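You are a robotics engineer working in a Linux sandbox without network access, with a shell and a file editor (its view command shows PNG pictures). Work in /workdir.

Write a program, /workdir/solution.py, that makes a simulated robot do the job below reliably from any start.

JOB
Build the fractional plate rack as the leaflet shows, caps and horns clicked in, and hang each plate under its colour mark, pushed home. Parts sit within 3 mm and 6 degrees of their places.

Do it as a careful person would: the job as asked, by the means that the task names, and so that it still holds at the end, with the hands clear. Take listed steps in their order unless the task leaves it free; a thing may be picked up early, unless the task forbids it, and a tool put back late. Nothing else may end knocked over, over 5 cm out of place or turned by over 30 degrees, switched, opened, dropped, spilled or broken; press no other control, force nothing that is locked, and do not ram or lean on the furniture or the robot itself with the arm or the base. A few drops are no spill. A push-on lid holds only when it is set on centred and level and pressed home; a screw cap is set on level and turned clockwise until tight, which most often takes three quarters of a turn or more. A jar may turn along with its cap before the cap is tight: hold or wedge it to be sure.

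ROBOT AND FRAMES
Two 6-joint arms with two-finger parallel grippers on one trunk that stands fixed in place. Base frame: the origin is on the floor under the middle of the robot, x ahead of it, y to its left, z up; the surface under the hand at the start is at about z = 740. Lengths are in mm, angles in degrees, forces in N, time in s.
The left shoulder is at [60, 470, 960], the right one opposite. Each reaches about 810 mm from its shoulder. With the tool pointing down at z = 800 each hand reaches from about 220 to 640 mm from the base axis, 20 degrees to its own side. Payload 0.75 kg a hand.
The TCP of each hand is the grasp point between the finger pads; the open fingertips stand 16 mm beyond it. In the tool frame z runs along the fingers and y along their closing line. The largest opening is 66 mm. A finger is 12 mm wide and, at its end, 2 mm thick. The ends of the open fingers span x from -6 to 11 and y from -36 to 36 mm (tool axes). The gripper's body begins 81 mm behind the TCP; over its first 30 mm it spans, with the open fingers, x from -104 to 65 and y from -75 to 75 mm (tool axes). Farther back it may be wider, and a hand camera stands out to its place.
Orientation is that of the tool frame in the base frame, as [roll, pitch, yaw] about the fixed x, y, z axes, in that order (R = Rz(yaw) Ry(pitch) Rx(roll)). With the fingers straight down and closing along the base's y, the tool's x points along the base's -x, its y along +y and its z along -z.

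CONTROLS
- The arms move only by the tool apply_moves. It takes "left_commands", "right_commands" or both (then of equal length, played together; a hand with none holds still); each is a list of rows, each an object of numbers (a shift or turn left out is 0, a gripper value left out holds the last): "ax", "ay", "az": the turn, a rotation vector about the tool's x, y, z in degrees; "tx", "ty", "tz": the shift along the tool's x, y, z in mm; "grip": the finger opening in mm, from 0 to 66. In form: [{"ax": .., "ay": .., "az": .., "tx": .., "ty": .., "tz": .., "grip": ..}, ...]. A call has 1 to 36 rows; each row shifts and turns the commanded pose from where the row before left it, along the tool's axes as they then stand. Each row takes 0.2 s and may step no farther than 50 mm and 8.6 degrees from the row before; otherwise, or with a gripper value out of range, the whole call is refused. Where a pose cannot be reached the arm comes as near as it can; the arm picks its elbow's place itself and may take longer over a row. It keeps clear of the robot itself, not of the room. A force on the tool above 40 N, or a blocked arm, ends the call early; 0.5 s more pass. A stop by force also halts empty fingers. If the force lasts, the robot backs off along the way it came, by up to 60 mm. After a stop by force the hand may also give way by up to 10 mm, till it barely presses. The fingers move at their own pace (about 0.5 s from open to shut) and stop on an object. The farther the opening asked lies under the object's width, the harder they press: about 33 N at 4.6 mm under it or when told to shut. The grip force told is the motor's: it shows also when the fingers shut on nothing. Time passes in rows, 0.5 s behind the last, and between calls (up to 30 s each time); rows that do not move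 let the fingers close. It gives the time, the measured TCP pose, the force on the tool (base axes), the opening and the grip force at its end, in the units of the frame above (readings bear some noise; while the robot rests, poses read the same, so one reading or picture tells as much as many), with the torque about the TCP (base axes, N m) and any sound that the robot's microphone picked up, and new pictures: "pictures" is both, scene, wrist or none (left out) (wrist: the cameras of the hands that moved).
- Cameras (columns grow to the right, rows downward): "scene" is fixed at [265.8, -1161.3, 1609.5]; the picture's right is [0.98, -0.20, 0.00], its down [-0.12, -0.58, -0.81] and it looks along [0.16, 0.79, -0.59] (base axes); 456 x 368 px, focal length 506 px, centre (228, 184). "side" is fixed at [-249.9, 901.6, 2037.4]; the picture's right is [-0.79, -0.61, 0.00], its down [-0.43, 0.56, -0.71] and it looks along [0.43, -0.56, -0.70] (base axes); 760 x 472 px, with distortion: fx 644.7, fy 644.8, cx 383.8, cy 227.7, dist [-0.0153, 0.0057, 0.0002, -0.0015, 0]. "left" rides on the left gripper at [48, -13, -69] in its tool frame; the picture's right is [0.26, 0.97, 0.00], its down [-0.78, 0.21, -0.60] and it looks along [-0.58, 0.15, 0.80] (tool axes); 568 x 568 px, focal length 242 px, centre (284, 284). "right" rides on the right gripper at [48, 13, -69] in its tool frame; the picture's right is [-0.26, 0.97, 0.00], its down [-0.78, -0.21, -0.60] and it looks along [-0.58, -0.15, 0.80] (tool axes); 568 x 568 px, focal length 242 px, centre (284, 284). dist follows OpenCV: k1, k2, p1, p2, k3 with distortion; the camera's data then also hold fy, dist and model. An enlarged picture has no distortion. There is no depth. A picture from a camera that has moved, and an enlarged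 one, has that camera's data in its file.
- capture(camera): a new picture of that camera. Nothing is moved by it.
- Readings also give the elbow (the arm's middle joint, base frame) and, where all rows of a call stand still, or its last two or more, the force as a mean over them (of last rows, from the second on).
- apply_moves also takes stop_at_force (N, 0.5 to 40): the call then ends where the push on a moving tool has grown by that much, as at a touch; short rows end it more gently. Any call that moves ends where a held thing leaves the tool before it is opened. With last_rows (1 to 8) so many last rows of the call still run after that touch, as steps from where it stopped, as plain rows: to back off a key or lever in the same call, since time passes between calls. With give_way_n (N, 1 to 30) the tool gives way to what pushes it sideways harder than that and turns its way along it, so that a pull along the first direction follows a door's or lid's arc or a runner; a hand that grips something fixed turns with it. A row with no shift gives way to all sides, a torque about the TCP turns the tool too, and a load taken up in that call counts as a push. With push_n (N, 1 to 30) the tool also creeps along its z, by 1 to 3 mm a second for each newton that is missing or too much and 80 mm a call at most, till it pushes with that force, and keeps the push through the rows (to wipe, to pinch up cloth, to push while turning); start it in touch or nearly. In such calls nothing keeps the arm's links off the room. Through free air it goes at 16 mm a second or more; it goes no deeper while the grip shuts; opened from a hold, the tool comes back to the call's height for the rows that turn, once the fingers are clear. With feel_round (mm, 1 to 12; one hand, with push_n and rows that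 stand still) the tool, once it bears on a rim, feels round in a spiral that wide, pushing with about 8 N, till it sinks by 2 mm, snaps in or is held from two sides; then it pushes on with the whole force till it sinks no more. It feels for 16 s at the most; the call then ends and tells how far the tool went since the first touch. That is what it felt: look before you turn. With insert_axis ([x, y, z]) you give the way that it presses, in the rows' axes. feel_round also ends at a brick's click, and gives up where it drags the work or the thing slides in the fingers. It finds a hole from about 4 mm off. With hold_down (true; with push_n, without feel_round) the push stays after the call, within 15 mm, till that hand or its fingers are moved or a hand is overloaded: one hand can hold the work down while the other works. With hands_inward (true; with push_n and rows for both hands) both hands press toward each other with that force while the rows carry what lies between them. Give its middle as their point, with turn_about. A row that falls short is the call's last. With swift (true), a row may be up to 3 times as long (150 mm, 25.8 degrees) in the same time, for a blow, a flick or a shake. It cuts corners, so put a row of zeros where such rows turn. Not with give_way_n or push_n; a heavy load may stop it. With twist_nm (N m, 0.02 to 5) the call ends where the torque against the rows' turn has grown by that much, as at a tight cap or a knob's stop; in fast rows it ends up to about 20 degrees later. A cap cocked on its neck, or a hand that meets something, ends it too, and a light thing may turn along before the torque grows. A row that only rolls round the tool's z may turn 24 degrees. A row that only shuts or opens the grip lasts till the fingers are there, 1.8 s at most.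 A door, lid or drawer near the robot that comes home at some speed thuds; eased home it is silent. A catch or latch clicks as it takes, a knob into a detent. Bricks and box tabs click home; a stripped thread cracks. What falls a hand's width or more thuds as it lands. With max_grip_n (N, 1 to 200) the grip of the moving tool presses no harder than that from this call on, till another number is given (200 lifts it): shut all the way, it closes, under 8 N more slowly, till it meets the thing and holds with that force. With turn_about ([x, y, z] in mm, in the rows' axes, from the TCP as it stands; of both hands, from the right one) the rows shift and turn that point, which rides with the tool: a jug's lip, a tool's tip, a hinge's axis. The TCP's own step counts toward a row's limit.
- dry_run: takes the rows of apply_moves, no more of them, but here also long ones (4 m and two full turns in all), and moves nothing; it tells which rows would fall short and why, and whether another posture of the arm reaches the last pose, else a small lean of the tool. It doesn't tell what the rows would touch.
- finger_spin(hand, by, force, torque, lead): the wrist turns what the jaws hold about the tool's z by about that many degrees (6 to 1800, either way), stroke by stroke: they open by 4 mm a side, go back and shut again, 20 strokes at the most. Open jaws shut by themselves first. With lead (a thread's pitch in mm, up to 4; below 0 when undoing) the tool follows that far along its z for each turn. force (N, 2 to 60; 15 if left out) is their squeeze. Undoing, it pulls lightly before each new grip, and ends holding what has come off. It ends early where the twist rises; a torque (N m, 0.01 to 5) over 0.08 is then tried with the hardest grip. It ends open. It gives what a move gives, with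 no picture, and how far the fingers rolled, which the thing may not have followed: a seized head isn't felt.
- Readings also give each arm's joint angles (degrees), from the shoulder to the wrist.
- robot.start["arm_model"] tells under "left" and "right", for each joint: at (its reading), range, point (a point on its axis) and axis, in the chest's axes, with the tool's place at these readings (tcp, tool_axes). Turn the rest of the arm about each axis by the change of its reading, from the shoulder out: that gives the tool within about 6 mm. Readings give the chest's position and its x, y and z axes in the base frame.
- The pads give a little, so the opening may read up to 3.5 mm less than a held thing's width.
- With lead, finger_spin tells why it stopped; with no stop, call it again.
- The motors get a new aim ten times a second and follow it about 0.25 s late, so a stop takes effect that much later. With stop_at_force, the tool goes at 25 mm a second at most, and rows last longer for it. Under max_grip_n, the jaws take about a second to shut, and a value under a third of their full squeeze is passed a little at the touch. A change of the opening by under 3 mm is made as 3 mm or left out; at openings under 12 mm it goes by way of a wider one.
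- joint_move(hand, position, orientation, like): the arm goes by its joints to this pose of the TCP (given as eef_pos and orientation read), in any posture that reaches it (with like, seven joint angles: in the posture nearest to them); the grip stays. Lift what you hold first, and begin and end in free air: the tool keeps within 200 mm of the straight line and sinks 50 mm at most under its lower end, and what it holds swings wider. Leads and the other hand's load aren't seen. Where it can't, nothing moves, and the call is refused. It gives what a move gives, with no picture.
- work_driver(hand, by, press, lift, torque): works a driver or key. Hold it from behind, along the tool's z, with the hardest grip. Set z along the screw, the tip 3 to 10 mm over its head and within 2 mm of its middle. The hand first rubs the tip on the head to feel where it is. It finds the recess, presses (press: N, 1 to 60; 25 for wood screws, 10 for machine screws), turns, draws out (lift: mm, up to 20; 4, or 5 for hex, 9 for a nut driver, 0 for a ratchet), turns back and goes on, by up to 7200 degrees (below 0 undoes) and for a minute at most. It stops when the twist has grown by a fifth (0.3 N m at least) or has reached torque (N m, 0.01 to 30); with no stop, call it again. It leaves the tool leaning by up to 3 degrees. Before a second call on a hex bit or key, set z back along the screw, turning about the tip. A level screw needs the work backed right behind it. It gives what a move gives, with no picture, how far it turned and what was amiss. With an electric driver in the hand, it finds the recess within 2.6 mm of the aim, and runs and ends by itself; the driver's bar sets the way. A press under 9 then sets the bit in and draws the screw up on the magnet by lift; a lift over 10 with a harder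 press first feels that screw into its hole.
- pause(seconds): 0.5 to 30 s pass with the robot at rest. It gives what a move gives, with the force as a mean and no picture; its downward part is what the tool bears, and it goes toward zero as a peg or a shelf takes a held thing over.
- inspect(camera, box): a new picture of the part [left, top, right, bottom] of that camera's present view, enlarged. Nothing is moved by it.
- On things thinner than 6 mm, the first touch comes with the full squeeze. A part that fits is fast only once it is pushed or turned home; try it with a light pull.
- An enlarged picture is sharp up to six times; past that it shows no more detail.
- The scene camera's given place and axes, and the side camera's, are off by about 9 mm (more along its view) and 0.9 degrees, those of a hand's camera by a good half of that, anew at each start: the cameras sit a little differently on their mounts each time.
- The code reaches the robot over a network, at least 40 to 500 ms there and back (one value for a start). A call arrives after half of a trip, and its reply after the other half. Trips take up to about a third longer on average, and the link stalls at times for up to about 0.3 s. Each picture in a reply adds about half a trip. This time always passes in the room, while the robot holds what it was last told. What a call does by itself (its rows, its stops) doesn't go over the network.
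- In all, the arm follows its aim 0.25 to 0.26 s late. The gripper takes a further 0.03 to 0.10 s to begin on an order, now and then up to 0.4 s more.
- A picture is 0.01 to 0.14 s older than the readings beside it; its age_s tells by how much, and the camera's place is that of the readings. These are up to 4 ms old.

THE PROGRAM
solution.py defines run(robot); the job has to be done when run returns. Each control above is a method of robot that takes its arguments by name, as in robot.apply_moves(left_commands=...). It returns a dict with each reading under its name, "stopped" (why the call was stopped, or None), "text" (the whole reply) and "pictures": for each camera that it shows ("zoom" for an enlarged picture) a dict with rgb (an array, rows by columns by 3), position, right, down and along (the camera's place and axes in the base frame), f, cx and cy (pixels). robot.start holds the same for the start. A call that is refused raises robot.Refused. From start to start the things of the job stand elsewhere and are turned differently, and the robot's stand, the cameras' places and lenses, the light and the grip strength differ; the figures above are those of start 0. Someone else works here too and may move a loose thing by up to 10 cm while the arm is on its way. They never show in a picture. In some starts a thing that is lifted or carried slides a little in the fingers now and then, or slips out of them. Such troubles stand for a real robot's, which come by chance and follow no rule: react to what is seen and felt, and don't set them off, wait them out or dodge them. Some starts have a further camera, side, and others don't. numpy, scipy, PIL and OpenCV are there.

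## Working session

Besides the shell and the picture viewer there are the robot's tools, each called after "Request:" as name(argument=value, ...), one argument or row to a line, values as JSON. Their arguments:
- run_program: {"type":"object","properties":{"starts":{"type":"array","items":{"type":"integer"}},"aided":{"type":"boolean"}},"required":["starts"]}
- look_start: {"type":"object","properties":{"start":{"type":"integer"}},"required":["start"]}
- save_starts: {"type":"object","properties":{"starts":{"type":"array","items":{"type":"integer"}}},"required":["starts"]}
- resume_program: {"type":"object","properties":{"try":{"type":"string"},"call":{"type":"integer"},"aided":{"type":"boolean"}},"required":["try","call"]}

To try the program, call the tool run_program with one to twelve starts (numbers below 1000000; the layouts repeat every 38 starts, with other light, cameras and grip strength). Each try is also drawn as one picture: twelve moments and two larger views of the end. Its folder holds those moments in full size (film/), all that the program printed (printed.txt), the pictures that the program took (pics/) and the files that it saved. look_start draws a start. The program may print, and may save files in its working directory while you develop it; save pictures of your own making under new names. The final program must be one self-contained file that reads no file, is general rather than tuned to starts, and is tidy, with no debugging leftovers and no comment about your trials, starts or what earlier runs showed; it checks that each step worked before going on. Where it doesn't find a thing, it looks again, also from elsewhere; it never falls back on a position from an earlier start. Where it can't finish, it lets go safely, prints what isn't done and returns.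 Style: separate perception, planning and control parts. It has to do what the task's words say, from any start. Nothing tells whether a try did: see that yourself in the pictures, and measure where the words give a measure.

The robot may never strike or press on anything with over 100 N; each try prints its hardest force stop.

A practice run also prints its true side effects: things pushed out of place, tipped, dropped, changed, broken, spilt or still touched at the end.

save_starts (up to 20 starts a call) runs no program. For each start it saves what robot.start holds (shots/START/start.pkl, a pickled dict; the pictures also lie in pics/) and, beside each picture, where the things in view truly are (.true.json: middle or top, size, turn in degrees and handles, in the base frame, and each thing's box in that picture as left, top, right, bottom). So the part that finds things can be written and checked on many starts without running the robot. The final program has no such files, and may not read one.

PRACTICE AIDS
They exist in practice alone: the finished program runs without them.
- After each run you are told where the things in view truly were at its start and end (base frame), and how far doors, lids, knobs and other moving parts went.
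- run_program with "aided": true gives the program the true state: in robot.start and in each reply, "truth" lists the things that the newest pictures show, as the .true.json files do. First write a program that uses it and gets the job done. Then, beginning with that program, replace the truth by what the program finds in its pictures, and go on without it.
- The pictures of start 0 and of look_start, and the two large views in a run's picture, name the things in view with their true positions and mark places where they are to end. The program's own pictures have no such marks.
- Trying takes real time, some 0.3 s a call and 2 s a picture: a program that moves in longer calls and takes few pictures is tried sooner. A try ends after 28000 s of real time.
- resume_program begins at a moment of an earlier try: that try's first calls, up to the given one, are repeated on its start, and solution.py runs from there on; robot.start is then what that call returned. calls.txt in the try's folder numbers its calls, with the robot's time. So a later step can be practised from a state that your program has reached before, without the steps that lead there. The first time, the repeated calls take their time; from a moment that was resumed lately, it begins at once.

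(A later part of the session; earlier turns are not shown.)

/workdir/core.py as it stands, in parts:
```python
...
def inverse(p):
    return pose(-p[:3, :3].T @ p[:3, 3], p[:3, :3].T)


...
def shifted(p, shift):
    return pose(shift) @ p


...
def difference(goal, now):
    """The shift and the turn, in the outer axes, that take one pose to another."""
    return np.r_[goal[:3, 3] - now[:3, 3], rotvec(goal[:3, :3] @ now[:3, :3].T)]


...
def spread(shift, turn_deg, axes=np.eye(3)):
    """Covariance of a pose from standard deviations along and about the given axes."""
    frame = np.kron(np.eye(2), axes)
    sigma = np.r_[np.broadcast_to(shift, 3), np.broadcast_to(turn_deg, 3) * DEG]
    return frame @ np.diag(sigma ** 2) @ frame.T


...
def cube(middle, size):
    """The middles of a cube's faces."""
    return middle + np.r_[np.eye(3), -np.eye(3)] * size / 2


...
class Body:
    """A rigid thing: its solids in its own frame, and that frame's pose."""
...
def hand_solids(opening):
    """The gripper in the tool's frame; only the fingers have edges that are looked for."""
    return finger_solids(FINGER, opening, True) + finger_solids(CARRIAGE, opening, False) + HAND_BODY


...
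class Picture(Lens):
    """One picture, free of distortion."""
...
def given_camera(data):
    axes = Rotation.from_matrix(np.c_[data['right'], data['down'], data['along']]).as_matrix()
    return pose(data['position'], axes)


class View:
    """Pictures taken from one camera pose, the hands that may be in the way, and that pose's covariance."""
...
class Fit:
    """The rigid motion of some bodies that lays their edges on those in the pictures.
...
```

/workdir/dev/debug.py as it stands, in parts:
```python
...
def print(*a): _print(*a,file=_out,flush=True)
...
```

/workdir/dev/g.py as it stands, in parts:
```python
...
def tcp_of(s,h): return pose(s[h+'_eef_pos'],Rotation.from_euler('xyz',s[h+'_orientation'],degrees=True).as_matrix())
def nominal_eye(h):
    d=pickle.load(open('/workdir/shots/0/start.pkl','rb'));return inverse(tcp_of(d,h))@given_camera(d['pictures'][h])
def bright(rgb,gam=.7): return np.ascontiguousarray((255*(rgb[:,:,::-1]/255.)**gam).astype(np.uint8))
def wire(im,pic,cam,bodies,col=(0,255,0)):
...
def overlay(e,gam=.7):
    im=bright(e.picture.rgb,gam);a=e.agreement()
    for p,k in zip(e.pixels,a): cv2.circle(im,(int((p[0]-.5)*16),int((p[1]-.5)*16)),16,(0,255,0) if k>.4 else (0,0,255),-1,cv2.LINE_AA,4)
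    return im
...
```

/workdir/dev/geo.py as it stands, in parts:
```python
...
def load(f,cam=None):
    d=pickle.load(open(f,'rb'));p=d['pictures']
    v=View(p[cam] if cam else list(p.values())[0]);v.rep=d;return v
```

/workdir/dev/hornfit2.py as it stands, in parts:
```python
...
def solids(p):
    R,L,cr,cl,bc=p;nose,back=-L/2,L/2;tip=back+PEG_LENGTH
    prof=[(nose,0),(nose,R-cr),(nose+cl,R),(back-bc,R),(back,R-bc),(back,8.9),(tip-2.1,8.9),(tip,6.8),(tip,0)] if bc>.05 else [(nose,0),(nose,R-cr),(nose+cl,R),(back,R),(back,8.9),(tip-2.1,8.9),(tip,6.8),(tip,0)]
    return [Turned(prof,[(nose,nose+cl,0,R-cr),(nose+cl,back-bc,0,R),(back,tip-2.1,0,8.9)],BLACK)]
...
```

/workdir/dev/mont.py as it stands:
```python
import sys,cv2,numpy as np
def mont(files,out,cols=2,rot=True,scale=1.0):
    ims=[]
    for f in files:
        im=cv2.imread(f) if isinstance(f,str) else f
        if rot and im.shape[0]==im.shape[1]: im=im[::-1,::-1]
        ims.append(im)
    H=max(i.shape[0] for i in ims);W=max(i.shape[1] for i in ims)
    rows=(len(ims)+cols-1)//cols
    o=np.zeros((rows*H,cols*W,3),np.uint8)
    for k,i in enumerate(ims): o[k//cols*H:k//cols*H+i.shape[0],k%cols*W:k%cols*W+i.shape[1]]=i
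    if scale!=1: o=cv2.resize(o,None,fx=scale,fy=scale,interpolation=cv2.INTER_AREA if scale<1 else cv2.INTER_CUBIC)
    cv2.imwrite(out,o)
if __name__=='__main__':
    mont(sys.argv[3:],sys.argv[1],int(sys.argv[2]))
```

```bash
cd /workdir && cat runs/032_start14/pics/002_left.json; cat > tmp/e1.py <<'E'
from g import *
import glob,os
d='/workdir/runs/032_start14'
calls,k,job=pickle.load(open(d+'/state10.pkl','rb'))
w=job.worker
for arm in w.arms.values(): print(arm.side, dd if 0 else difference(arm.eye,arm.mount))
ims=[]
for f in sorted(glob.glob(d+'/view*.pkl')):
    part,views,a,k,scene,truth=pickle.load(open(f,'rb'))
    for v in views:
        for h in v.hands:
            rel=inverse(h.pose)@v.camera
            if np.linalg.norm(rel[:3,3])<120 and rel[1,3]<0 and v.pictures[0].f<300:
                op=2*(h.solids[1].corners[1,1])
                fit=Fit([View(rel,v.pictures)],[Body('hand',h.solids,np.eye(4))],rel[:3,3],spread(4,.25))
                print(os.path.basename(f),'opening',round(op,1),'q',round(fit.quality,2),fit.twist[:3],np.sqrt(np.diag(fit.covariance))[:3])
                if len(ims)<6 and (len(ims)<2 or op<30): ims.append(wire(bright(v.pictures[0].rgb,.5),v.pictures[0],v.camera,[Body('h',h.solids[:2],h.pose)]))
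mont(ims,'/workdir/tmp/a.png',3)
E
./py tmp/e1.py
```

```text
{"position": [274.9, 247.9, 1082.7], "right": [-0.2507, 0.9669, -0.048], "down": [0.6573, 0.2064, 0.7248], "along": [0.7107, 0.1501, -0.6873], "f": 242.0, "cx": 284.0, "cy": 284.0, "age_s": 0.102}Traceback (most recent call last):
  File "/workdir/tmp/e1.py", line 4, in <module>
    calls,k,job=pickle.load(open(d+'/state10.pkl','rb'))
                ~~~~~~~~~~~^^^^^^^^^^^^^^^^^^^^^^^^^^^^^
AttributeError: Can't get attribute 'Spy' on <module 'core' from '/workdir/core.py'>
```

View /workdir/tmp/a.png

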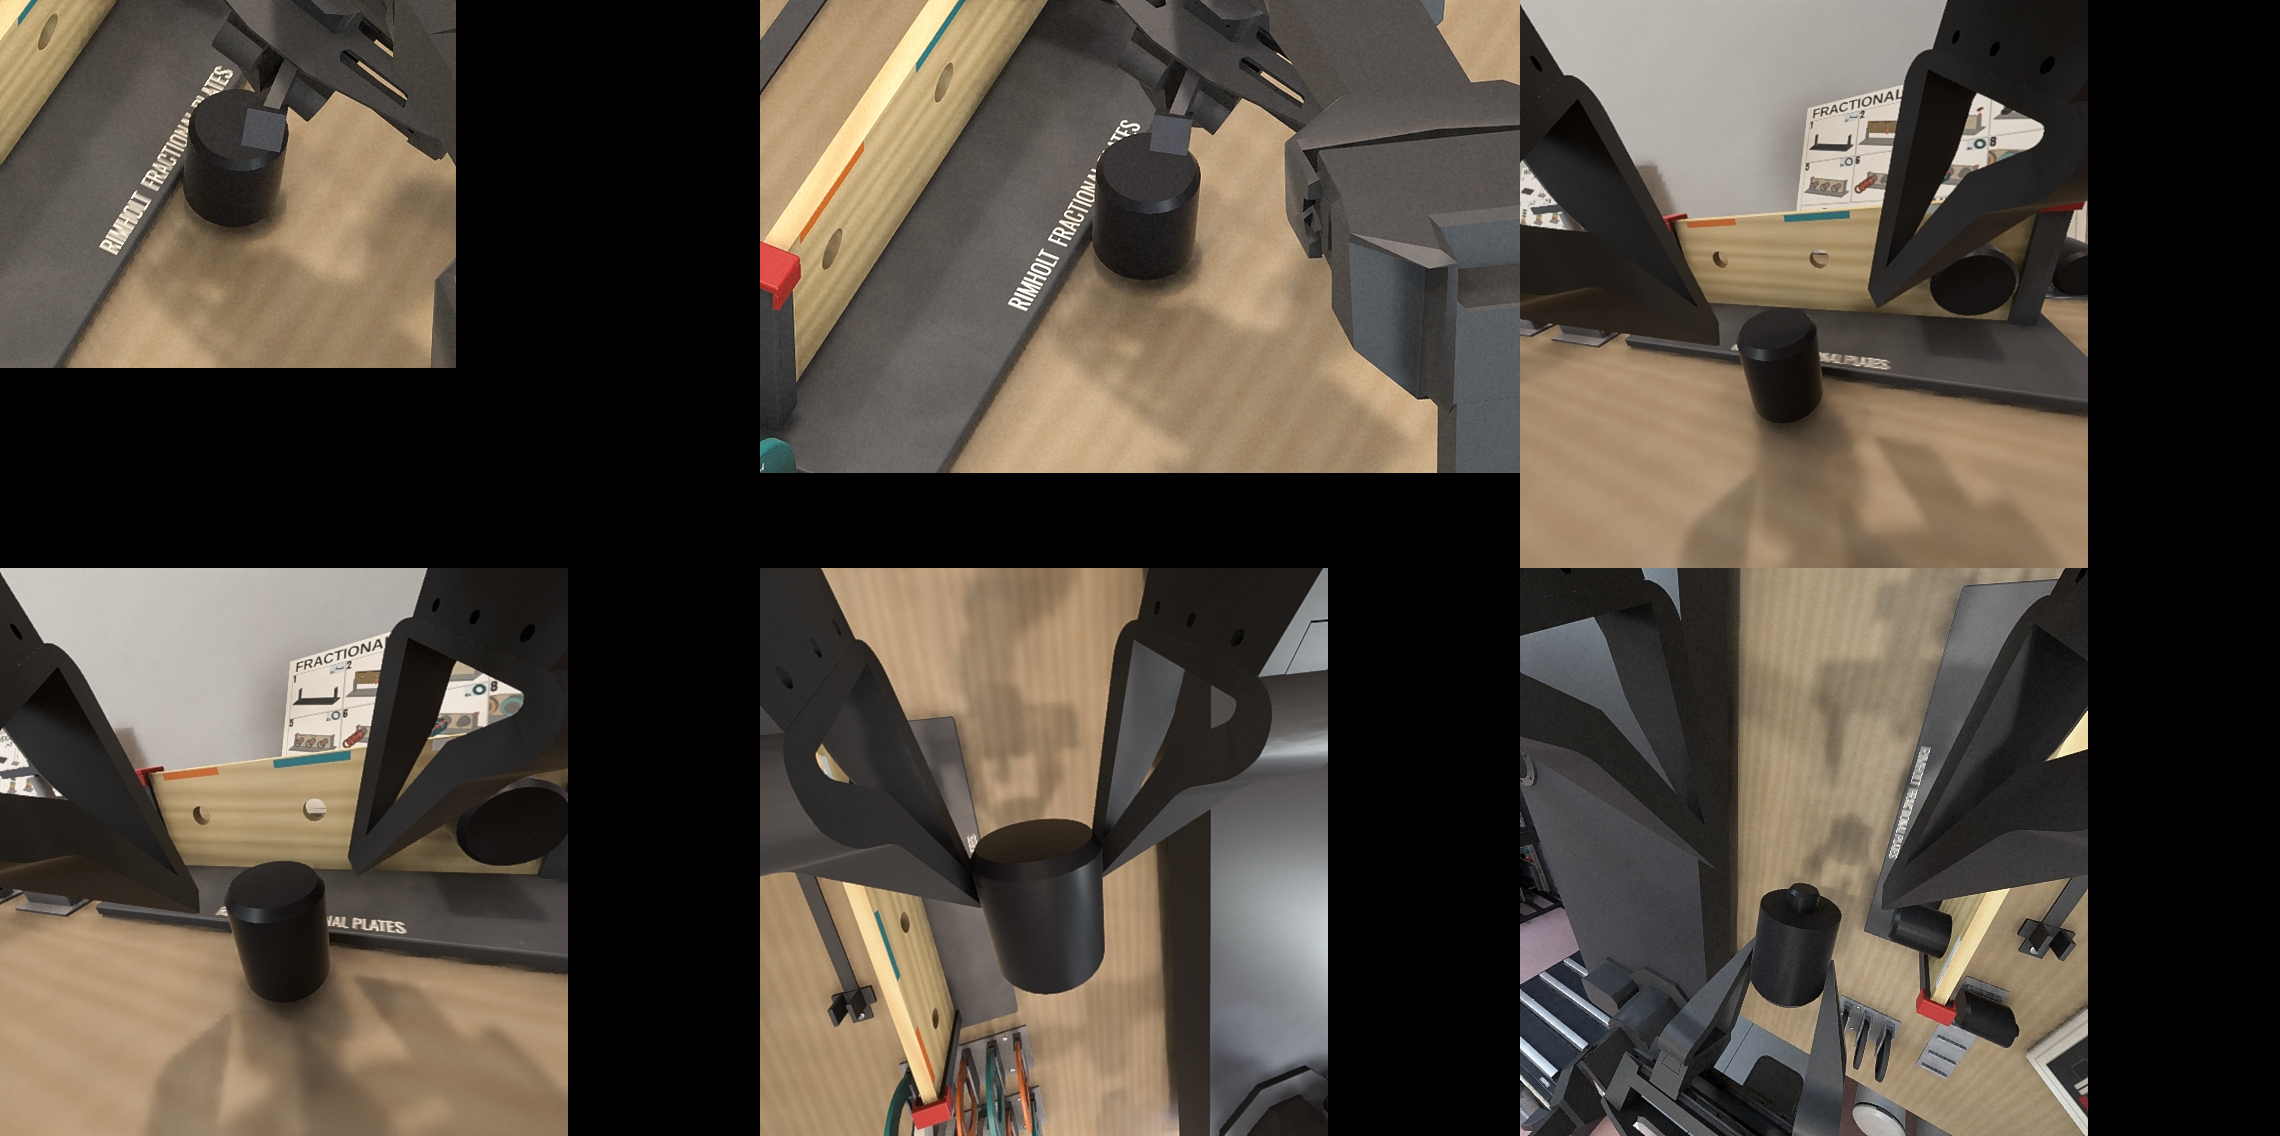

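```bash
cd /workdir && cat >> dev/g.py <<'E'
import core as _core
_core.Spy=type('Spy',(),{})
E
rm -f tmp/a.png; ./py tmp/e1.py
```

```text
left [ 9.21  0.27 -6.46 -0.    0.    0.01]
right [-0.58  3.65 -4.13 -0.   -0.    0.  ]
view014.pkl opening 66.1 q 0.85 [-2.43  2.51  7.26] [0.32 0.45 0.63]
view018.pkl opening 66.1 q 0.85 [-2.42  2.5   7.25] [0.32 0.45 0.63]
view049.pkl opening 19.7 q 0.92 [-1.47  2.18  4.9 ] [0.8  0.46 1.76]
view095.pkl opening 38.3 q 0.83 [0.12 0.79 0.6 ] [0.43 0.44 0.93]
view202.pkl opening 55.1 q 0.92 [-2.46  2.48  7.19] [0.35 0.43 0.71]
view261.pkl opening 55.4 q 0.91 [-2.29  2.44  7.03] [0.35 0.43 0.7 ]
view294.pkl opening 0.0 q 0.42 [ 0.48  1.41 -0.07] [1.81 0.64 3.55]
view305.pkl opening 0.0 q 0.41 [ 0.47  1.43 -0.06] [1.81 0.64 3.55]
view317.pkl opening 0.0 q 0.37 [1.57 2.82 0.33] [1.77 0.68 3.56]
view349.pkl opening 0.0 q 0.51 [ 0.46  1.42 -0.06] [1.81 0.63 3.55]
view422.pkl opening 0.0 q 0.51 [ 0.46  1.43 -0.06] [1.81 0.64 3.55]
view433.pkl opening 0.0 q 0.47 [ 1.16 -0.02  0.63] [1.78 0.62 3.57]
view447.pkl opening 0.0 q 0.45 [ 1.45 -0.62  0.88] [1.77 0.62 3.58]
view457.pkl opening 0.0 q 0.47 [1.02 0.26 0.52] [1.79 0.64 3.57]
```

```bash
cd /workdir && cat > tmp/e2.py <<'E'
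from g import *
import glob,os,json,time
def load(f):
    d=json.load(open(f[:-4]+'.json'));d['rgb']=cv2.imread(f)[:,:,::-1];return Picture(d)
for d in sorted(glob.glob('/workdir/runs/03[012]_start*')):
  for side,fs in (('left',('002_left','003_zoom')),('right',('006_right','007_zoom'))):
    try: pics=[load(f'{d}/pics/{f}.png') for f in fs]
    except Exception as e: print(d,side,'no');continue
    mount=nominal_eye(side);fingers=Body('hand',hand_solids(66),np.eye(4))
    t=time.time();res=[]
    for sh in np.r_[np.zeros((1,3)),cube(np.zeros(3),12)]:
        cam=shifted(mount,sh);f=Fit([View(cam,pics)],[fingers],cam[:3,3],spread(4,.25))
        res.append((f.score-.5*f.support,f.quality,(inverse(f.motion)@cam)[:3,3]-mount[:3,3]))
    b=max(res,key=lambda r:r[0])
    print(d[14:],side,'first',round(res[0][1],2),res[0][2],'best',round(b[1],2),b[2],'agree',sum(np.linalg.norm(r[2]-b[2])<1 for r in res),round(time.time()-t,1),'***' if np.linalg.norm(res[0][2]-b[2])>1 else '')
E
./py tmp/e2.py
```

```text
/workdir/runs/030_start101 left no
/workdir/runs/030_start101 right no
031_start10 left first 0.89 [ 3.25 -2.87  5.24] best 0.89 [ 3.25 -2.88  5.34] agree 7 0.3 
031_start10 right first 0.92 [ 3.92 -1.52 -3.12] best 0.92 [ 3.91 -1.52 -3.  ] agree 7 0.3 
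031_start101 left first 0.87 [ 4.21 -2.49 -1.33] best 0.88 [ 4.24 -2.48 -1.33] agree 7 0.3 
/workdir/runs/031_start101 right no
031_start102 left first 0.88 [-0.64 -2.66  1.41] best 0.89 [-0.65 -2.68  1.51] agree 7 0.3 
/workdir/runs/031_start102 right no
031_start103 left first 0.86 [ 0.35 -1.81 -0.05] best 0.87 [ 0.36 -1.74 -0.06] agree 7 0.3 
/workdir/runs/031_start103 right no
031_start18 left first 0.86 [-3.26  2.93  7.49] best 0.86 [-3.29  2.92  7.49] agree 7 0.3 
/workdir/runs/031_start18 right no
031_start2 left first 0.9 [-3.53 -4.63  3.11] best 0.9 [-3.56 -4.64  3.12] agree 7 0.3 
031_start2 right first 0.84 [-7.12 -4.49  6.53] best 0.84 [-7.12 -4.5   6.46] agree 6 0.3 
031_start20 left first 0.85 [-0.41  5.81  8.74] best 0.85 [-0.41  5.81  8.74] agree 4 0.3 
031_start20 right first 0.87 [-1.53 -1.25 -0.16] best 0.87 [-1.53 -1.24 -0.06] agree 7 0.3 
031_start34 left first 0.79 [ 0.13 -1.19  0.4 ] best 0.79 [ 0.14 -1.19  0.3 ] agree 7 0.3 
/workdir/runs/031_start34 right no
031_start6 left first 0.89 [0.17 0.05 7.51] best 0.9 [0.16 0.04 7.59] agree 7 0.3 
031_start6 right first 0.89 [ 2.54 -1.46 -6.44] best 0.89 [ 2.53 -1.39 -6.43] agree 7 0.3 
031_start9 left first 0.88 [-0.57  1.33  6.65] best 0.88 [-0.58  1.32  6.73] agree 7 0.3 
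/workdir/runs/031_start9 right no
032_start10 left first 0.89 [ 3.25 -2.87  5.24] best 0.89 [ 3.25 -2.88  5.34] agree 7 0.3 
032_start10 right first 0.93 [ 3.92 -1.53 -3.1 ] best 0.93 [ 3.91 -1.52 -3.  ] agree 7 0.3 
032_start101 left first 0.87 [ 4.21 -2.49 -1.33] best 0.88 [ 4.24 -2.48 -1.33] agree 7 0.3 
/workdir/runs/032_start101 right no
032_start14 left first 0.87 [ 8.71 -2.27 -7.1 ] best 0.87 [ 8.7  -2.36 -7.09] agree 6 0.3 
032_start14 right first 0.88 [-0.6   4.13 -4.5 ] best 0.88 [-0.57  4.12 -4.51] agree 7 0.3 
032_start2 left first 0.89 [-3.54 -4.64  3.11] best 0.89 [-3.57 -4.65  3.12] agree 7 0.3 
032_start2 right first 0.85 [-7.11 -4.49  6.53] best 0.85 [-7.12 -4.47  6.6 ] agree 4 0.3 
032_start23 left first 0.83 [-1.58  2.25  3.22] best 0.83 [-1.59  2.19  3.23] agree 7 0.3 
/workdir/runs/032_start23 right no
032_start34 left first 0.79 [ 0.14 -1.19  0.39] best 0.79 [ 0.15 -1.19  0.29] agree 7 0.3 
/workdir/runs/032_start34 right no
032_start6 left first 0.9 [0.17 0.05 7.51] best 0.9 [0.16 0.04 7.59] agree 7 0.3 
032_start6 right first 0.89 [ 2.54 -1.46 -6.44] best 0.89 [ 2.53 -1.39 -6.43] agree 7 0.3 
032_start9 left first 0.88 [-0.57  1.33  6.65] best 0.88 [-0.58  1.32  6.73] agree 7 0.3 
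/workdir/runs/032_start9 right no
```

```bash
cd /workdir && cat > tmp/e2.py <<'E'
from g import *
import glob,os,json,time
def load(f):
    d=json.load(open(f[:-4]+'.json'));d['rgb']=cv2.imread(f)[:,:,::-1];return Picture(d)
for d in sorted(glob.glob('/workdir/runs/032_start*')):
  w=pickle.load(open(d+'/state00.pkl','rb'))[2].worker
  P=sorted(glob.glob(d+'/pics/*.png'))[4:8]
  for side,fs in (('left',P[:2]),('right',P[2:])):
    pics=[load(f) for f in fs]
    mount=w.arms[side].mount;fingers=Body('hand',hand_solids(66),np.eye(4))
    t=time.time();res=[]
    for sh in np.r_[np.zeros((1,3)),cube(np.zeros(3),12)]:
        cam=shifted(mount,sh);f=Fit([View(cam,pics)],[fingers],cam[:3,3],spread(4,.25))
        res.append((f.score-.5*f.support,f.quality,(inverse(f.motion)@cam)[:3,3]-mount[:3,3],f))
    b=max(res,key=lambda r:r[0])
    print(d[14:],side,'mount',difference(mount,nominal_eye(side))*[1,1,1,57,57,57],'online',difference(w.arms[side].eye,mount)[:3],'first',round(res[0][1],2),res[0][2],'best',round(b[1],2),b[2],'agree',sum(np.linalg.norm(r[2]-b[2])<1 for r in res),'***' if np.linalg.norm(res[0][2]-b[2])>1 else '')
    if d.endswith('14') and side=='left':
        for r in res: print(r[:3])
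        mont([overlay(e,.5) for r in (res[0],b) for e in r[3].edges],'/workdir/tmp/a.png',2)
E
./py tmp/e2.py
```

```text
032_start10 left mount [ 0.09 -1.33  0.44 -0.02  0.06 -0.02] online [ 3.04 -1.57  4.93] first 0.89 [ 3.11 -1.6   4.78] best 0.89 [ 3.11 -1.61  4.88] agree 7 
032_start10 right mount [ 0.06  0.61 -0.55 -0.01  0.06 -0.08] online [ 3.76 -2.24 -2.47] first 0.93 [ 3.83 -2.22 -2.62] best 0.93 [ 3.84 -2.29 -2.63] agree 7 
032_start101 left mount [ 1.26 -0.87  0.48  0.07 -0.04  0.11] online [ 2.95 -1.41 -1.65] first 0.88 [ 3.02 -1.43 -1.8 ] best 0.88 [ 3.06 -1.42 -1.81] agree 7 
032_start101 right mount [-0.32  0.79 -0.49  0.13  0.03  0.09] online [ 0.85  3.23 -3.38] first 0.89 [ 0.92  3.25 -3.53] best 0.89 [ 0.93  3.18 -3.54] agree 7 
032_start14 left mount [-2.74  0.26  6.26  0.01  0.01  0.07] online [ 9.21  0.27 -6.46] first 0.87 [ 11.41  -2.45 -13.23] best 0.87 [ 11.4   -2.53 -13.22] agree 4 
(np.float64(52.71557544212567), np.float64(0.8681255268304865), array([ 11.41,  -2.45, -13.23]))
(np.float64(52.802413581072344), np.float64(0.8687319384153097), array([ 11.45,  -2.44, -13.25]))
(np.float64(41.89467212410318), np.float64(0.7624157351963871), array([ 9.13,  0.38, -6.28]))
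(np.float64(38.23880514301291), np.float64(0.7035603148416977), array([ 4.5 , -1.94,  4.78]))
(np.float64(37.71529555339842), np.float64(0.7007734658152698), array([ 4.48, -1.93,  4.65]))
(np.float64(52.85259805353755), np.float64(0.869082388642022), array([ 11.4 ,  -2.53, -13.22]))
(np.float64(52.71383840060514), np.float64(0.8707020984571389), array([ 11.43,  -2.44, -13.38]))
032_start14 right mount [-0.    0.55 -0.55  0.04  0.04 -0.  ] online [-0.58  3.65 -4.13] first 0.87 [-0.65  3.63 -3.97] best 0.87 [-0.61  3.62 -3.98] agree 7 
032_start2 left mount [ 1.71 -0.87  0.6   0.02  0.03 -0.01] online [-5.26 -3.76  2.5 ] first 0.89 [-5.26 -3.76  2.5 ] best 0.89 [-5.25 -3.7   2.49] agree 7 
032_start2 right mount [-0.38  0.48 -0.16  0.06  0.1  -0.05] online [-6.81 -4.94  6.6 ] first 0.85 [-6.81 -4.94  6.6 ] best 0.85 [-6.83 -4.93  6.6 ] agree 4 
032_start23 left mount [-0.06 -0.41  0.55  0.11 -0.01 -0.05] online [-1.57  2.74  2.81] first 0.82 [-1.5   2.72  2.67] best 0.82 [-1.51  2.66  2.67] agree 7 
032_start23 right mount [ 0.02  0.48 -0.15  0.04  0.05 -0.01] online [-1.88  2.44 -6.28] first 0.88 [-1.81  2.47 -6.44] best 0.88 [-1.81  2.4  -6.45] agree 7 
032_start34 left mount [-0.36 -1.07  0.31 -0.02  0.08 -0.01] online [ 0.36 -0.15  0.2 ] first 0.79 [ 0.42 -0.17  0.05] best 0.79 [ 0.46 -0.17  0.05] agree 7 
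032_start34 right mount [ 0.12  0.3  -0.12  0.07  0.01 -0.09] online [-1.53 -2.91  6.09] first 0.79 [-1.46 -2.89  5.95] best 0.8 [-1.47 -2.88  6.03] agree 7 
032_start6 left mount [-0.   -0.22  0.99  0.02  0.08  0.11] online [0.14 0.39 6.45] first 0.89 [0.14 0.39 6.45] best 0.89 [0.13 0.38 6.53] agree 7 
032_start6 right mount [-0.21 -0.01 -0.58  0.12  0.13  0.01] online [ 2.62 -1.3  -5.95] first 0.88 [ 2.62 -1.3  -5.95] best 0.88 [ 2.66 -1.3  -5.96] agree 7 
032_start9 left mount [ 0.99 -0.07  0.76  0.04  0.04  0.06] online [-1.64  1.53  5.98] first 0.88 [-1.58  1.5   5.84] best 0.88 [-1.58  1.49  5.93] agree 7 
032_start9 right mount [-0.17 -0.01 -0.52  0.05  0.03 -0.07] online [ 2.42  2.99 -8.76] first 0.88 [ 2.49  3.02 -8.92] best 0.89 [ 2.51  3.01 -9.08] agree 7 
```

```bash
cd /workdir && cat > tmp/e3.py <<'E'
from g import *
for s in range(40):
    d=pickle.load(open(f'/workdir/shots/{s}/start.pkl','rb'))
    print(s,*[ (difference(inverse(tcp_of(d,h))@given_camera(d['pictures'][h]),nominal_eye(h))*[1,1,1,57,57,57]).round(1) for h in ('left','right')],d['pictures']['left']['f'],d['pictures']['left'].get('age_s'))
E
./py tmp/e3.py; grep -E 'bear left' runs/032_start14/log.txt | head -30
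```

```text
0 [0. 0. 0. 0. 0. 0.] [0. 0. 0. 0. 0. 0.] 242.0 0.046
1 [ 0.6  0.3  0.1 -0.1 -0.   0. ] [-0.6  0.  -0.4 -0.   0.   0. ] 242.0 0.022
2 [ 1.7 -0.9  0.6  0.   0.  -0. ] [-0.4  0.5 -0.2  0.1  0.1 -0.1] 242.0 0.07
3 [ 0.8 -1.2  0.3  0.   0.1  0. ] [-0.2  0.4 -0.2  0.   0.  -0. ] 242.0 0.043
4 [ 0.7 -0.1  0.2  0.1  0.1 -0. ] [-0.6  0.1 -0.2  0.1  0.1 -0.1] 242.0 0.046
5 [ 0.  -0.6  0.9  0.  -0.   0.1] [ 0.1  0.4 -0.6  0.1  0.1  0. ] 242.0 0.026
6 [-0.  -0.2  1.   0.   0.1  0.1] [-0.2 -0.  -0.6  0.1  0.1  0. ] 242.0 0.046
7 [-0.2 -0.3  0.4  0.   0.  -0. ] [ 0.2  0.2 -0.2  0.  -0.  -0. ] 242.0 0.047
8 [ 0.4 -1.6  0.5 -0.   0.  -0. ] [-0.1  0.5 -0.4  0.1  0.  -0.1] 242.0 0.044
9 [ 1.  -0.1  0.8  0.   0.   0.1] [-0.2 -0.  -0.5  0.   0.  -0.1] 242.0 0.02
10 [ 0.1 -1.3  0.4 -0.   0.1 -0. ] [ 0.1  0.6 -0.6 -0.   0.1 -0.1] 242.0 0.041
11 [ 1.3 -0.6  0.7 -0.   0.   0.1] [-0.5  0.4 -0.1  0.1  0.   0. ] 242.0 0.039
12 [ 1.1 -1.3  0.5  0.   0.   0.2] [-0.3  0.7 -0.3  0.1  0.   0.1] 242.0 0.031
13 [-0.2 -1.1  0.6  0.1  0.  -0. ] [ 0.2  0.6 -0.4  0.2  0.1 -0.1] 242.0 0.033
14 [-2.7  0.3  6.3  0.   0.   0.1] [-0.   0.6 -0.6  0.   0.  -0. ] 242.0 0.085
15 [-0.1 -0.4  0.3 -0.1  0.   0.2] [ 0.4  0.3 -0.2  0.1  0.   0.1] 242.0 0.038
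16 [ 1.5 -0.6  0.6  0.1  0.1  0.1] [-0.5  0.5 -0.1  0.   0.1 -0. ] 242.0 0.131
17 [-0.3 -0.9  0.6  0.  -0.   0.1] [ 0.   0.4 -0.4  0.   0.  -0. ] 242.0 0.026
18 [-0.3 -0.5  0.5 -0.1  0.2  0.1] [ 0.2  0.1 -0.1 -0.1  0.1  0. ] 242.0 0.031
19 [-0.3 -0.3  0.4 -0.   0.1 -0. ] [ 0.4  0.2 -0.2  0.1  0.1 -0.1] 242.0 0.042
20 [ 0.2 -1.7  0.6  0.1  0.1 -0.1] [-0.2  0.6 -0.2  0.1  0.2 -0.1] 242.0 0.054
21 [-0.3 -1.   0.7  0.   0.1  0.1] [ 0.2  0.4 -0.2  0.1  0.1  0.1] 242.0 0.134
22 [ 0.5 -1.3  0.3 -0.  -0.  -0. ] [-0.1  0.6 -0.3  0.1  0.  -0. ] 242.0 0.132
23 [-0.1 -0.4  0.6  0.1 -0.  -0.1] [ 0.   0.5 -0.2  0.   0.  -0. ] 242.0 0.07
24 [ 1.2 -1.4  0.9 -0.  -0.   0.1] [-0.2  0.9 -0.5  0.1  0.  -0. ] 242.0 0.03
25 [-0.4 -1.   0.8 -0.  -0.   0.1] [-0.   0.5 -0.3  0.1  0.   0.1] 242.0 0.022
26 [ 0.5 -0.1  0.6  0.   0.2 -0. ] [-0.3 -0.2 -0.4  0.1  0.1 -0. ] 242.0 0.025
27 [ 0.  -0.   0.4 -0.1  0.   0. ] [-0.1  0.4 -0.3 -0.   0.1  0. ] 242.0 0.037
28 [ 0.5  0.   0.4 -0.   0.  -0. ] [-0.5  0.1 -0.8 -0.   0.1  0. ] 242.0 0.052
29 [ 1.3 -0.4  0.5  0.   0.1  0.1] [-0.3  0.3 -0.3  0.1  0.1  0.1] 242.0 0.042
30 [ 1.2 -0.5  0.5  0.2 -0.   0. ] [-0.3  0.3 -0.3  0.2 -0.   0. ] 242.0 0.035
31 [ 1.2 -1.   0.6  0.   0.  -0. ] [-0.4  0.7 -0.4  0.1  0.1 -0.1] 242.0 0.104
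32 [ 0.3 -1.5  0.4  0.   0.1  0. ] [ 0.2  0.6 -0.   0.1  0.1  0. ] 242.0 0.038
33 [ 1.4 -0.3  0.3 -0.   0.   0.1] [-0.8  0.5 -0.4  0.1  0.   0. ] 242.0 0.043
34 [-0.4 -1.1  0.3 -0.   0.1 -0. ] [ 0.1  0.3 -0.1  0.1  0.  -0.1] 242.0 0.03
35 [ 0.9 -1.5  0.4 -0.   0.   0.1] [-0.1  0.7 -0.1  0.   0.1  0. ] 242.0 0.043
36 [ 1.1  0.4  0.4 -0.  -0.1  0.1] [-0.3  0.4 -0.1  0.1 -0.1 -0. ] 242.0 0.125
37 [ 0.2 -1.1  0.3  0.   0.   0.1] [ 0.3  0.6 -0.3  0.1 -0.   0. ] 242.0 0.045
38 [ 1.2 -0.5  0.4  0.1 -0.   0.1] [-0.5  0.6 -0.4  0.   0.1  0.1] 242.0 0.135
39 [ 1.1 -1.4  0.2 -0.1 -0.   0. ] [-0.3  0.8 -0.4 -0.  -0.1  0. ] 242.0 0.047
[10 6s]    bear left q0.74/1055 [  8.2  -1.5 -12.2   1.4  -3.1   0.8]
[13 6s]    bear left q0.74/1057 [-0.2 -0.  -0.2  0.  -0.1  0. ]
[17 6s]    bear left q0.74/1051 [-0.1  0.  -0.   0.  -0.  -0. ]
[24 44s]    bear left q0.71/502 [-5.1 -8.7  2.5 -0.   1.2 -0.8]
[26 46s]    bear left q0.74/414 [-0.1 -0.1 -0.3  0.1  0.1 -0. ]
[33 61s]    bear left q0.87/161 [ 0.4 -0.1  1.3 -0.3 -0.   0.1]
[36 64s]    bear left q0.89/189 [-0.3 -0.3  0.7 -0.1 -0.1 -0. ]
[42 74s]    bear left q0.96/173 [-0.   0.1  0.4 -0.   0.   0.1]
[48 86s]    bear left q0.75/417 [-0.1  0.7  0.6 -0.1 -0.1  0.4]
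[61 145s]    bear left q0.88/171 [ 0.1  0.3  0.1  0.1  0.1 -0. ]
[64 148s]    bear left q0.88/159 [ 0.2  0.   0.2  0.   0.  -0. ]
[72 167s]    bear left q0.78/321 [ 1.   0.8 -2.   0.2  0.3 -0. ]
[74 170s]    bear left q0.65/252 [ 0.4 -0.1  0.3 -0.1  0.  -0. ]
[80 184s]    bear left q0.79/1198 [-3.6 -0.8  0.9 -0.  -0.3  0.1]
[86 197s]    bear left q0.75/1238 [-1.1  0.3  0.6  0.  -0.1  0.1]
[94 210s]    bear left q0.74/1300 [-0.5 -0.4  0.4 -0.  -0.  -0. ]
[108 244s]    bear left q0.78/687 [ 2.2 -1.1  1.8 -0.   0.  -0. ]
[113 255s]    bear left q0.73/553 [ 0.1 -0.  -0.2  0.  -0.  -0. ]
[120 265s]    bear left q0.77/616 [ 0.4 -0.2 -0.1 -0.   0.  -0. ]
[132 296s]    bear left q0.79/283 [-0.4  0.4 -0.1  0.2 -0.2 -0.1]
[136 309s]    bear left q0.79/926 [-0.2 -1.6  1.2 -0.1 -0.  -0. ]
[149 331s]    bear left q0.75/354 [-0.1 -0.2  0.  -0.   0.  -0. ]
[165 367s]    bear left q0.82/337 [-0.3 -1.  -0.6 -0.2 -0.1 -0. ]
[168 371s]    bear left q0.83/330 [-0.1 -0.6 -0.6 -0.1 -0.1 -0. ]
[177 397s]    bear left q0.65/929 [ 1.1  2.3 -1.  -0.  -0.3  0.1]
[199 439s]    bear left q0.69/612 [0.3 0.3 0.3 0.  0.1 0. ]
[201 439s]    bear left q0.69/1149 [ 0.2 -0.1 -0.8  0.1 -0.1  0.1]
[211 463s]    bear left q0.68/617 [ 0.1  0.   0.1 -0.   0.  -0. ]
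[215 463s]    bear left q0.69/1244 [-0.1 -0.1 -0.2  0.  -0.   0. ]
[228 497s]    bear left q0.83/311 [-0.2 -0.5 -0.7 -0.1 -0.1  0. ]
```

```bash
cd /workdir && cat > solution.py <<'E'
import numpy as np
from scipy.spatial.transform import Rotation as R
np.set_printoptions(precision=2,suppress=True)
def mount(r,h,p=None):
    p=p or r['pictures'][h];A=R.from_euler('xyz',r[h+'_orientation'],degrees=True).as_matrix()
    return A.T@(np.array(p['position'])-r[h+'_eef_pos'])
def run(robot):
    s=robot.start;print('start',mount(s,'left'),mount(s,'right'),s['left_eef_pos'])
    for k in range(3):
        r=robot.apply_moves(left_commands=[{'tz':-10*k,'az':3*k,'tx':5*k}]*3,right_commands=[{'tz':-10*k,'az':3*k}]*3,pictures='wrist')
        c=robot.capture(camera='left')
        print(k,mount(r,'left'),mount(r,'right'),'later',mount(r,'left',c['pictures']['left']),r['left_eef_pos'],'left_eef_pos' in c)
E
```

```text
(no output)
```

Request:
run_program(
  starts=[14,2],
  aided=true,
)

```text
start 14: the program ran to its end; ended at 9 s after 6 calls; force stops 0; side effects: none; picture: runs/033_start14/film.png
truly, at the start (base frame, mm): plywood back panel middle [595.0, 30.0, 796.0], turned -90.0 degrees; rubber bumper middle [415.0, -362.0, 779.0], turned -90.0 degrees; orange eighth-kilo plate middle [415.0, 293.0, 788.0], turned -90.0 degrees; orange eighth-kilo plate middle [487.0, 293.0, 788.0], turned -90.0 degrees; orange eighth-kilo plate middle [451.0, 413.0, 788.0], turned -90.0 degrees; orange eighth-kilo plate middle [523.0, 413.0, 788.0], turned -90.0 degrees; rubber bumper middle [451.0, -362.0, 779.0], turned -90.0 degrees; teal quarter-kilo plate middle [451.0, 292.0, 792.0], turned -90.0 degrees; teal quarter-kilo plate middle [559.0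, 292.0, 792.0], turned -90.0 degrees; teal quarter-kilo plate middle [415.0, 412.0, 792.0], turned -90.0 degrees; teal quarter-kilo plate middle [559.0, 412.0, 792.0], turned -90.0 degrees; rubber bumper middle [487.0, -362.0, 779.0], turned -90.0 degrees; white half-kilo plate middle [523.0, 292.0, 796.0], turned -90.0 degrees; white half-kilo plate middle [487.0, 412.0, 796.0], turned -90.0 degrees; channel cap middle [656.0, -176.0, 747.0], turned 11.0 degrees; channel cap middle [706.0, -386.0, 747.0], turned 134.0 degrees
truly, at the end (base frame, mm): plywood back panel middle [595.0, 30.0, 796.0], turned -90.0 degrees; rubber bumper middle [415.0, -362.0, 779.0], turned -90.0 degrees; orange eighth-kilo plate middle [415.0, 293.0, 788.0], turned -90.0 degrees; orange eighth-kilo plate middle [487.0, 293.0, 788.0], turned -90.0 degrees; orange eighth-kilo plate middle [451.0, 413.0, 788.0], turned -90.0 degrees; orange eighth-kilo plate middle [523.0, 413.0, 788.0], turned -90.0 degrees; rubber bumper middle [451.0, -362.0, 779.0], turned -90.0 degrees; teal quarter-kilo plate middle [451.0, 292.0, 792.0], turned -90.0 degrees; teal quarter-kilo plate middle [559.0, 292.0, 792.0], turned -90.0 degrees; teal quarter-kilo plate middle [415.0, 412.0, 792.0], turned -90.0 degrees; teal quarter-kilo plate middle [559.0, 412.0, 792.0], turned -90.0 degrees; rubber bumper middle [487.0, -362.0, 779.0], turned -90.0 degrees; white half-kilo plate middle [523.0, 292.0, 796.0], turned -90.0 degrees; white half-kilo plate middle [487.0, 412.0, 796.0], turned -90.0 degrees; channel cap middle [656.0, -176.0, 747.0], turned 11.0 degrees; channel cap middle [706.0, -386.0, 747.0], turned 134.0 degrees
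start [ 44.43 -11.72 -64.28] [ 47.97  12.81 -68.9 ] [365.8, 258.3, 1059.7]
0 [ 44.43 -11.82 -64.28] [ 47.69  13.03 -68.9 ] later [ 44.43 -11.82 -64.28] [365.8, 258.4, 1059.7] False
1 [ 44.72 -12.01 -64.4 ] [ 47.36  12.84 -68.91] later [ 44.85 -12.01 -65.29] [352.3, 260.8, 1081.3] False
2 [ 44.51 -12.   -64.45] [ 47.67  12.72 -68.69] later [ 44.72 -11.86 -65.24] [324.0, 267.6, 1144.5] False

start 2: the program ran to its end; ended at 8 s after 6 calls; force stops 0; side effects: none; picture: runs/033_start2/film.png
truly, at the start (base frame, mm): plywood back panel middle [595.0, -20.0, 796.0], turned -90.0 degrees; rubber bumper middle [415.0, -412.0, 779.0], turned -90.0 degrees; orange eighth-kilo plate middle [415.0, 243.0, 788.0], turned -90.0 degrees; orange eighth-kilo plate middle [487.0, 243.0, 788.0], turned -90.0 degrees; orange eighth-kilo plate middle [451.0, 363.0, 788.0], turned -90.0 degrees; orange eighth-kilo plate middle [523.0, 363.0, 788.0], turned -90.0 degrees; rubber bumper middle [451.0, -412.0, 779.0], turned -90.0 degrees; teal quarter-kilo plate middle [451.0, 242.0, 792.0], turned -90.0 degrees; teal quarter-kilo plate middle [559.0, 242.0, 792.0], turned -90.0 degrees; teal quarter-kilo plate middle [415.0, 362.0, 792.0], turned -90.0 degrees; teal quarter-kilo plate middle [559.0, 362.0, 792.0], turned -90.0 degrees; rubber bumper middle [487.0, -411.0, 779.0], turned -90.0 degrees; white half-kilo plate middle [523.0, 242.0, 796.0], turned -90.0 degrees; white half-kilo plate middle [487.0, 362.0, 796.0], turned -90.0 degrees; channel cap middle [327.0, -202.0, 747.0], turned 48.0 degrees; channel cap middle [484.0, -283.0, 747.0], turned 16.0 degrees
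truly, at the end (base frame, mm): plywood back panel middle [595.0, -20.0, 796.0], turned -90.0 degrees; rubber bumper middle [415.0, -412.0, 779.0], turned -90.0 degrees; orange eighth-kilo plate middle [415.0, 243.0, 788.0], turned -90.0 degrees; orange eighth-kilo plate middle [487.0, 243.0, 788.0], turned -90.0 degrees; orange eighth-kilo plate middle [451.0, 363.0, 788.0], turned -90.0 degrees; orange eighth-kilo plate middle [523.0, 363.0, 788.0], turned -90.0 degrees; rubber bumper middle [451.0, -412.0, 779.0], turned -90.0 degrees; teal quarter-kilo plate middle [451.0, 242.0, 792.0], turned -90.0 degrees; teal quarter-kilo plate middle [559.0, 242.0, 792.0], turned -90.0 degrees; teal quarter-kilo plate middle [415.0, 362.0, 792.0], turned -90.0 degrees; teal quarter-kilo plate middle [559.0, 362.0, 792.0], turned -90.0 degrees; rubber bumper middle [487.0, -411.0, 779.0], turned -90.0 degrees; white half-kilo plate middle [523.0, 242.0, 796.0], turned -90.0 degrees; white half-kilo plate middle [487.0, 362.0, 796.0], turned -90.0 degrees; channel cap middle [327.0, -202.0, 747.0], turned 48.0 degrees; channel cap middle [484.0, -283.0, 747.0], turned 16.0 degrees
start [ 48.87 -12.85 -69.94] [ 47.58  12.73 -68.5 ] [453.7, 359.8, 1042.6]
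0 [ 48.9  -12.85 -70.06] [ 47.68  12.83 -68.4 ] later [ 48.9  -12.85 -70.06] [453.5, 359.7, 1042.6] False
1 [ 48.66 -12.66 -70.01] [ 47.63  12.81 -68.59] later [ 48.77 -12.68 -70.31] [439.9, 362.5, 1064.6] False
2 [ 48.37 -13.15 -69.91] [ 47.53  12.98 -68.62] later [ 48.52 -13.11 -70.3 ] [412.2, 368.5, 1126.4] False
```

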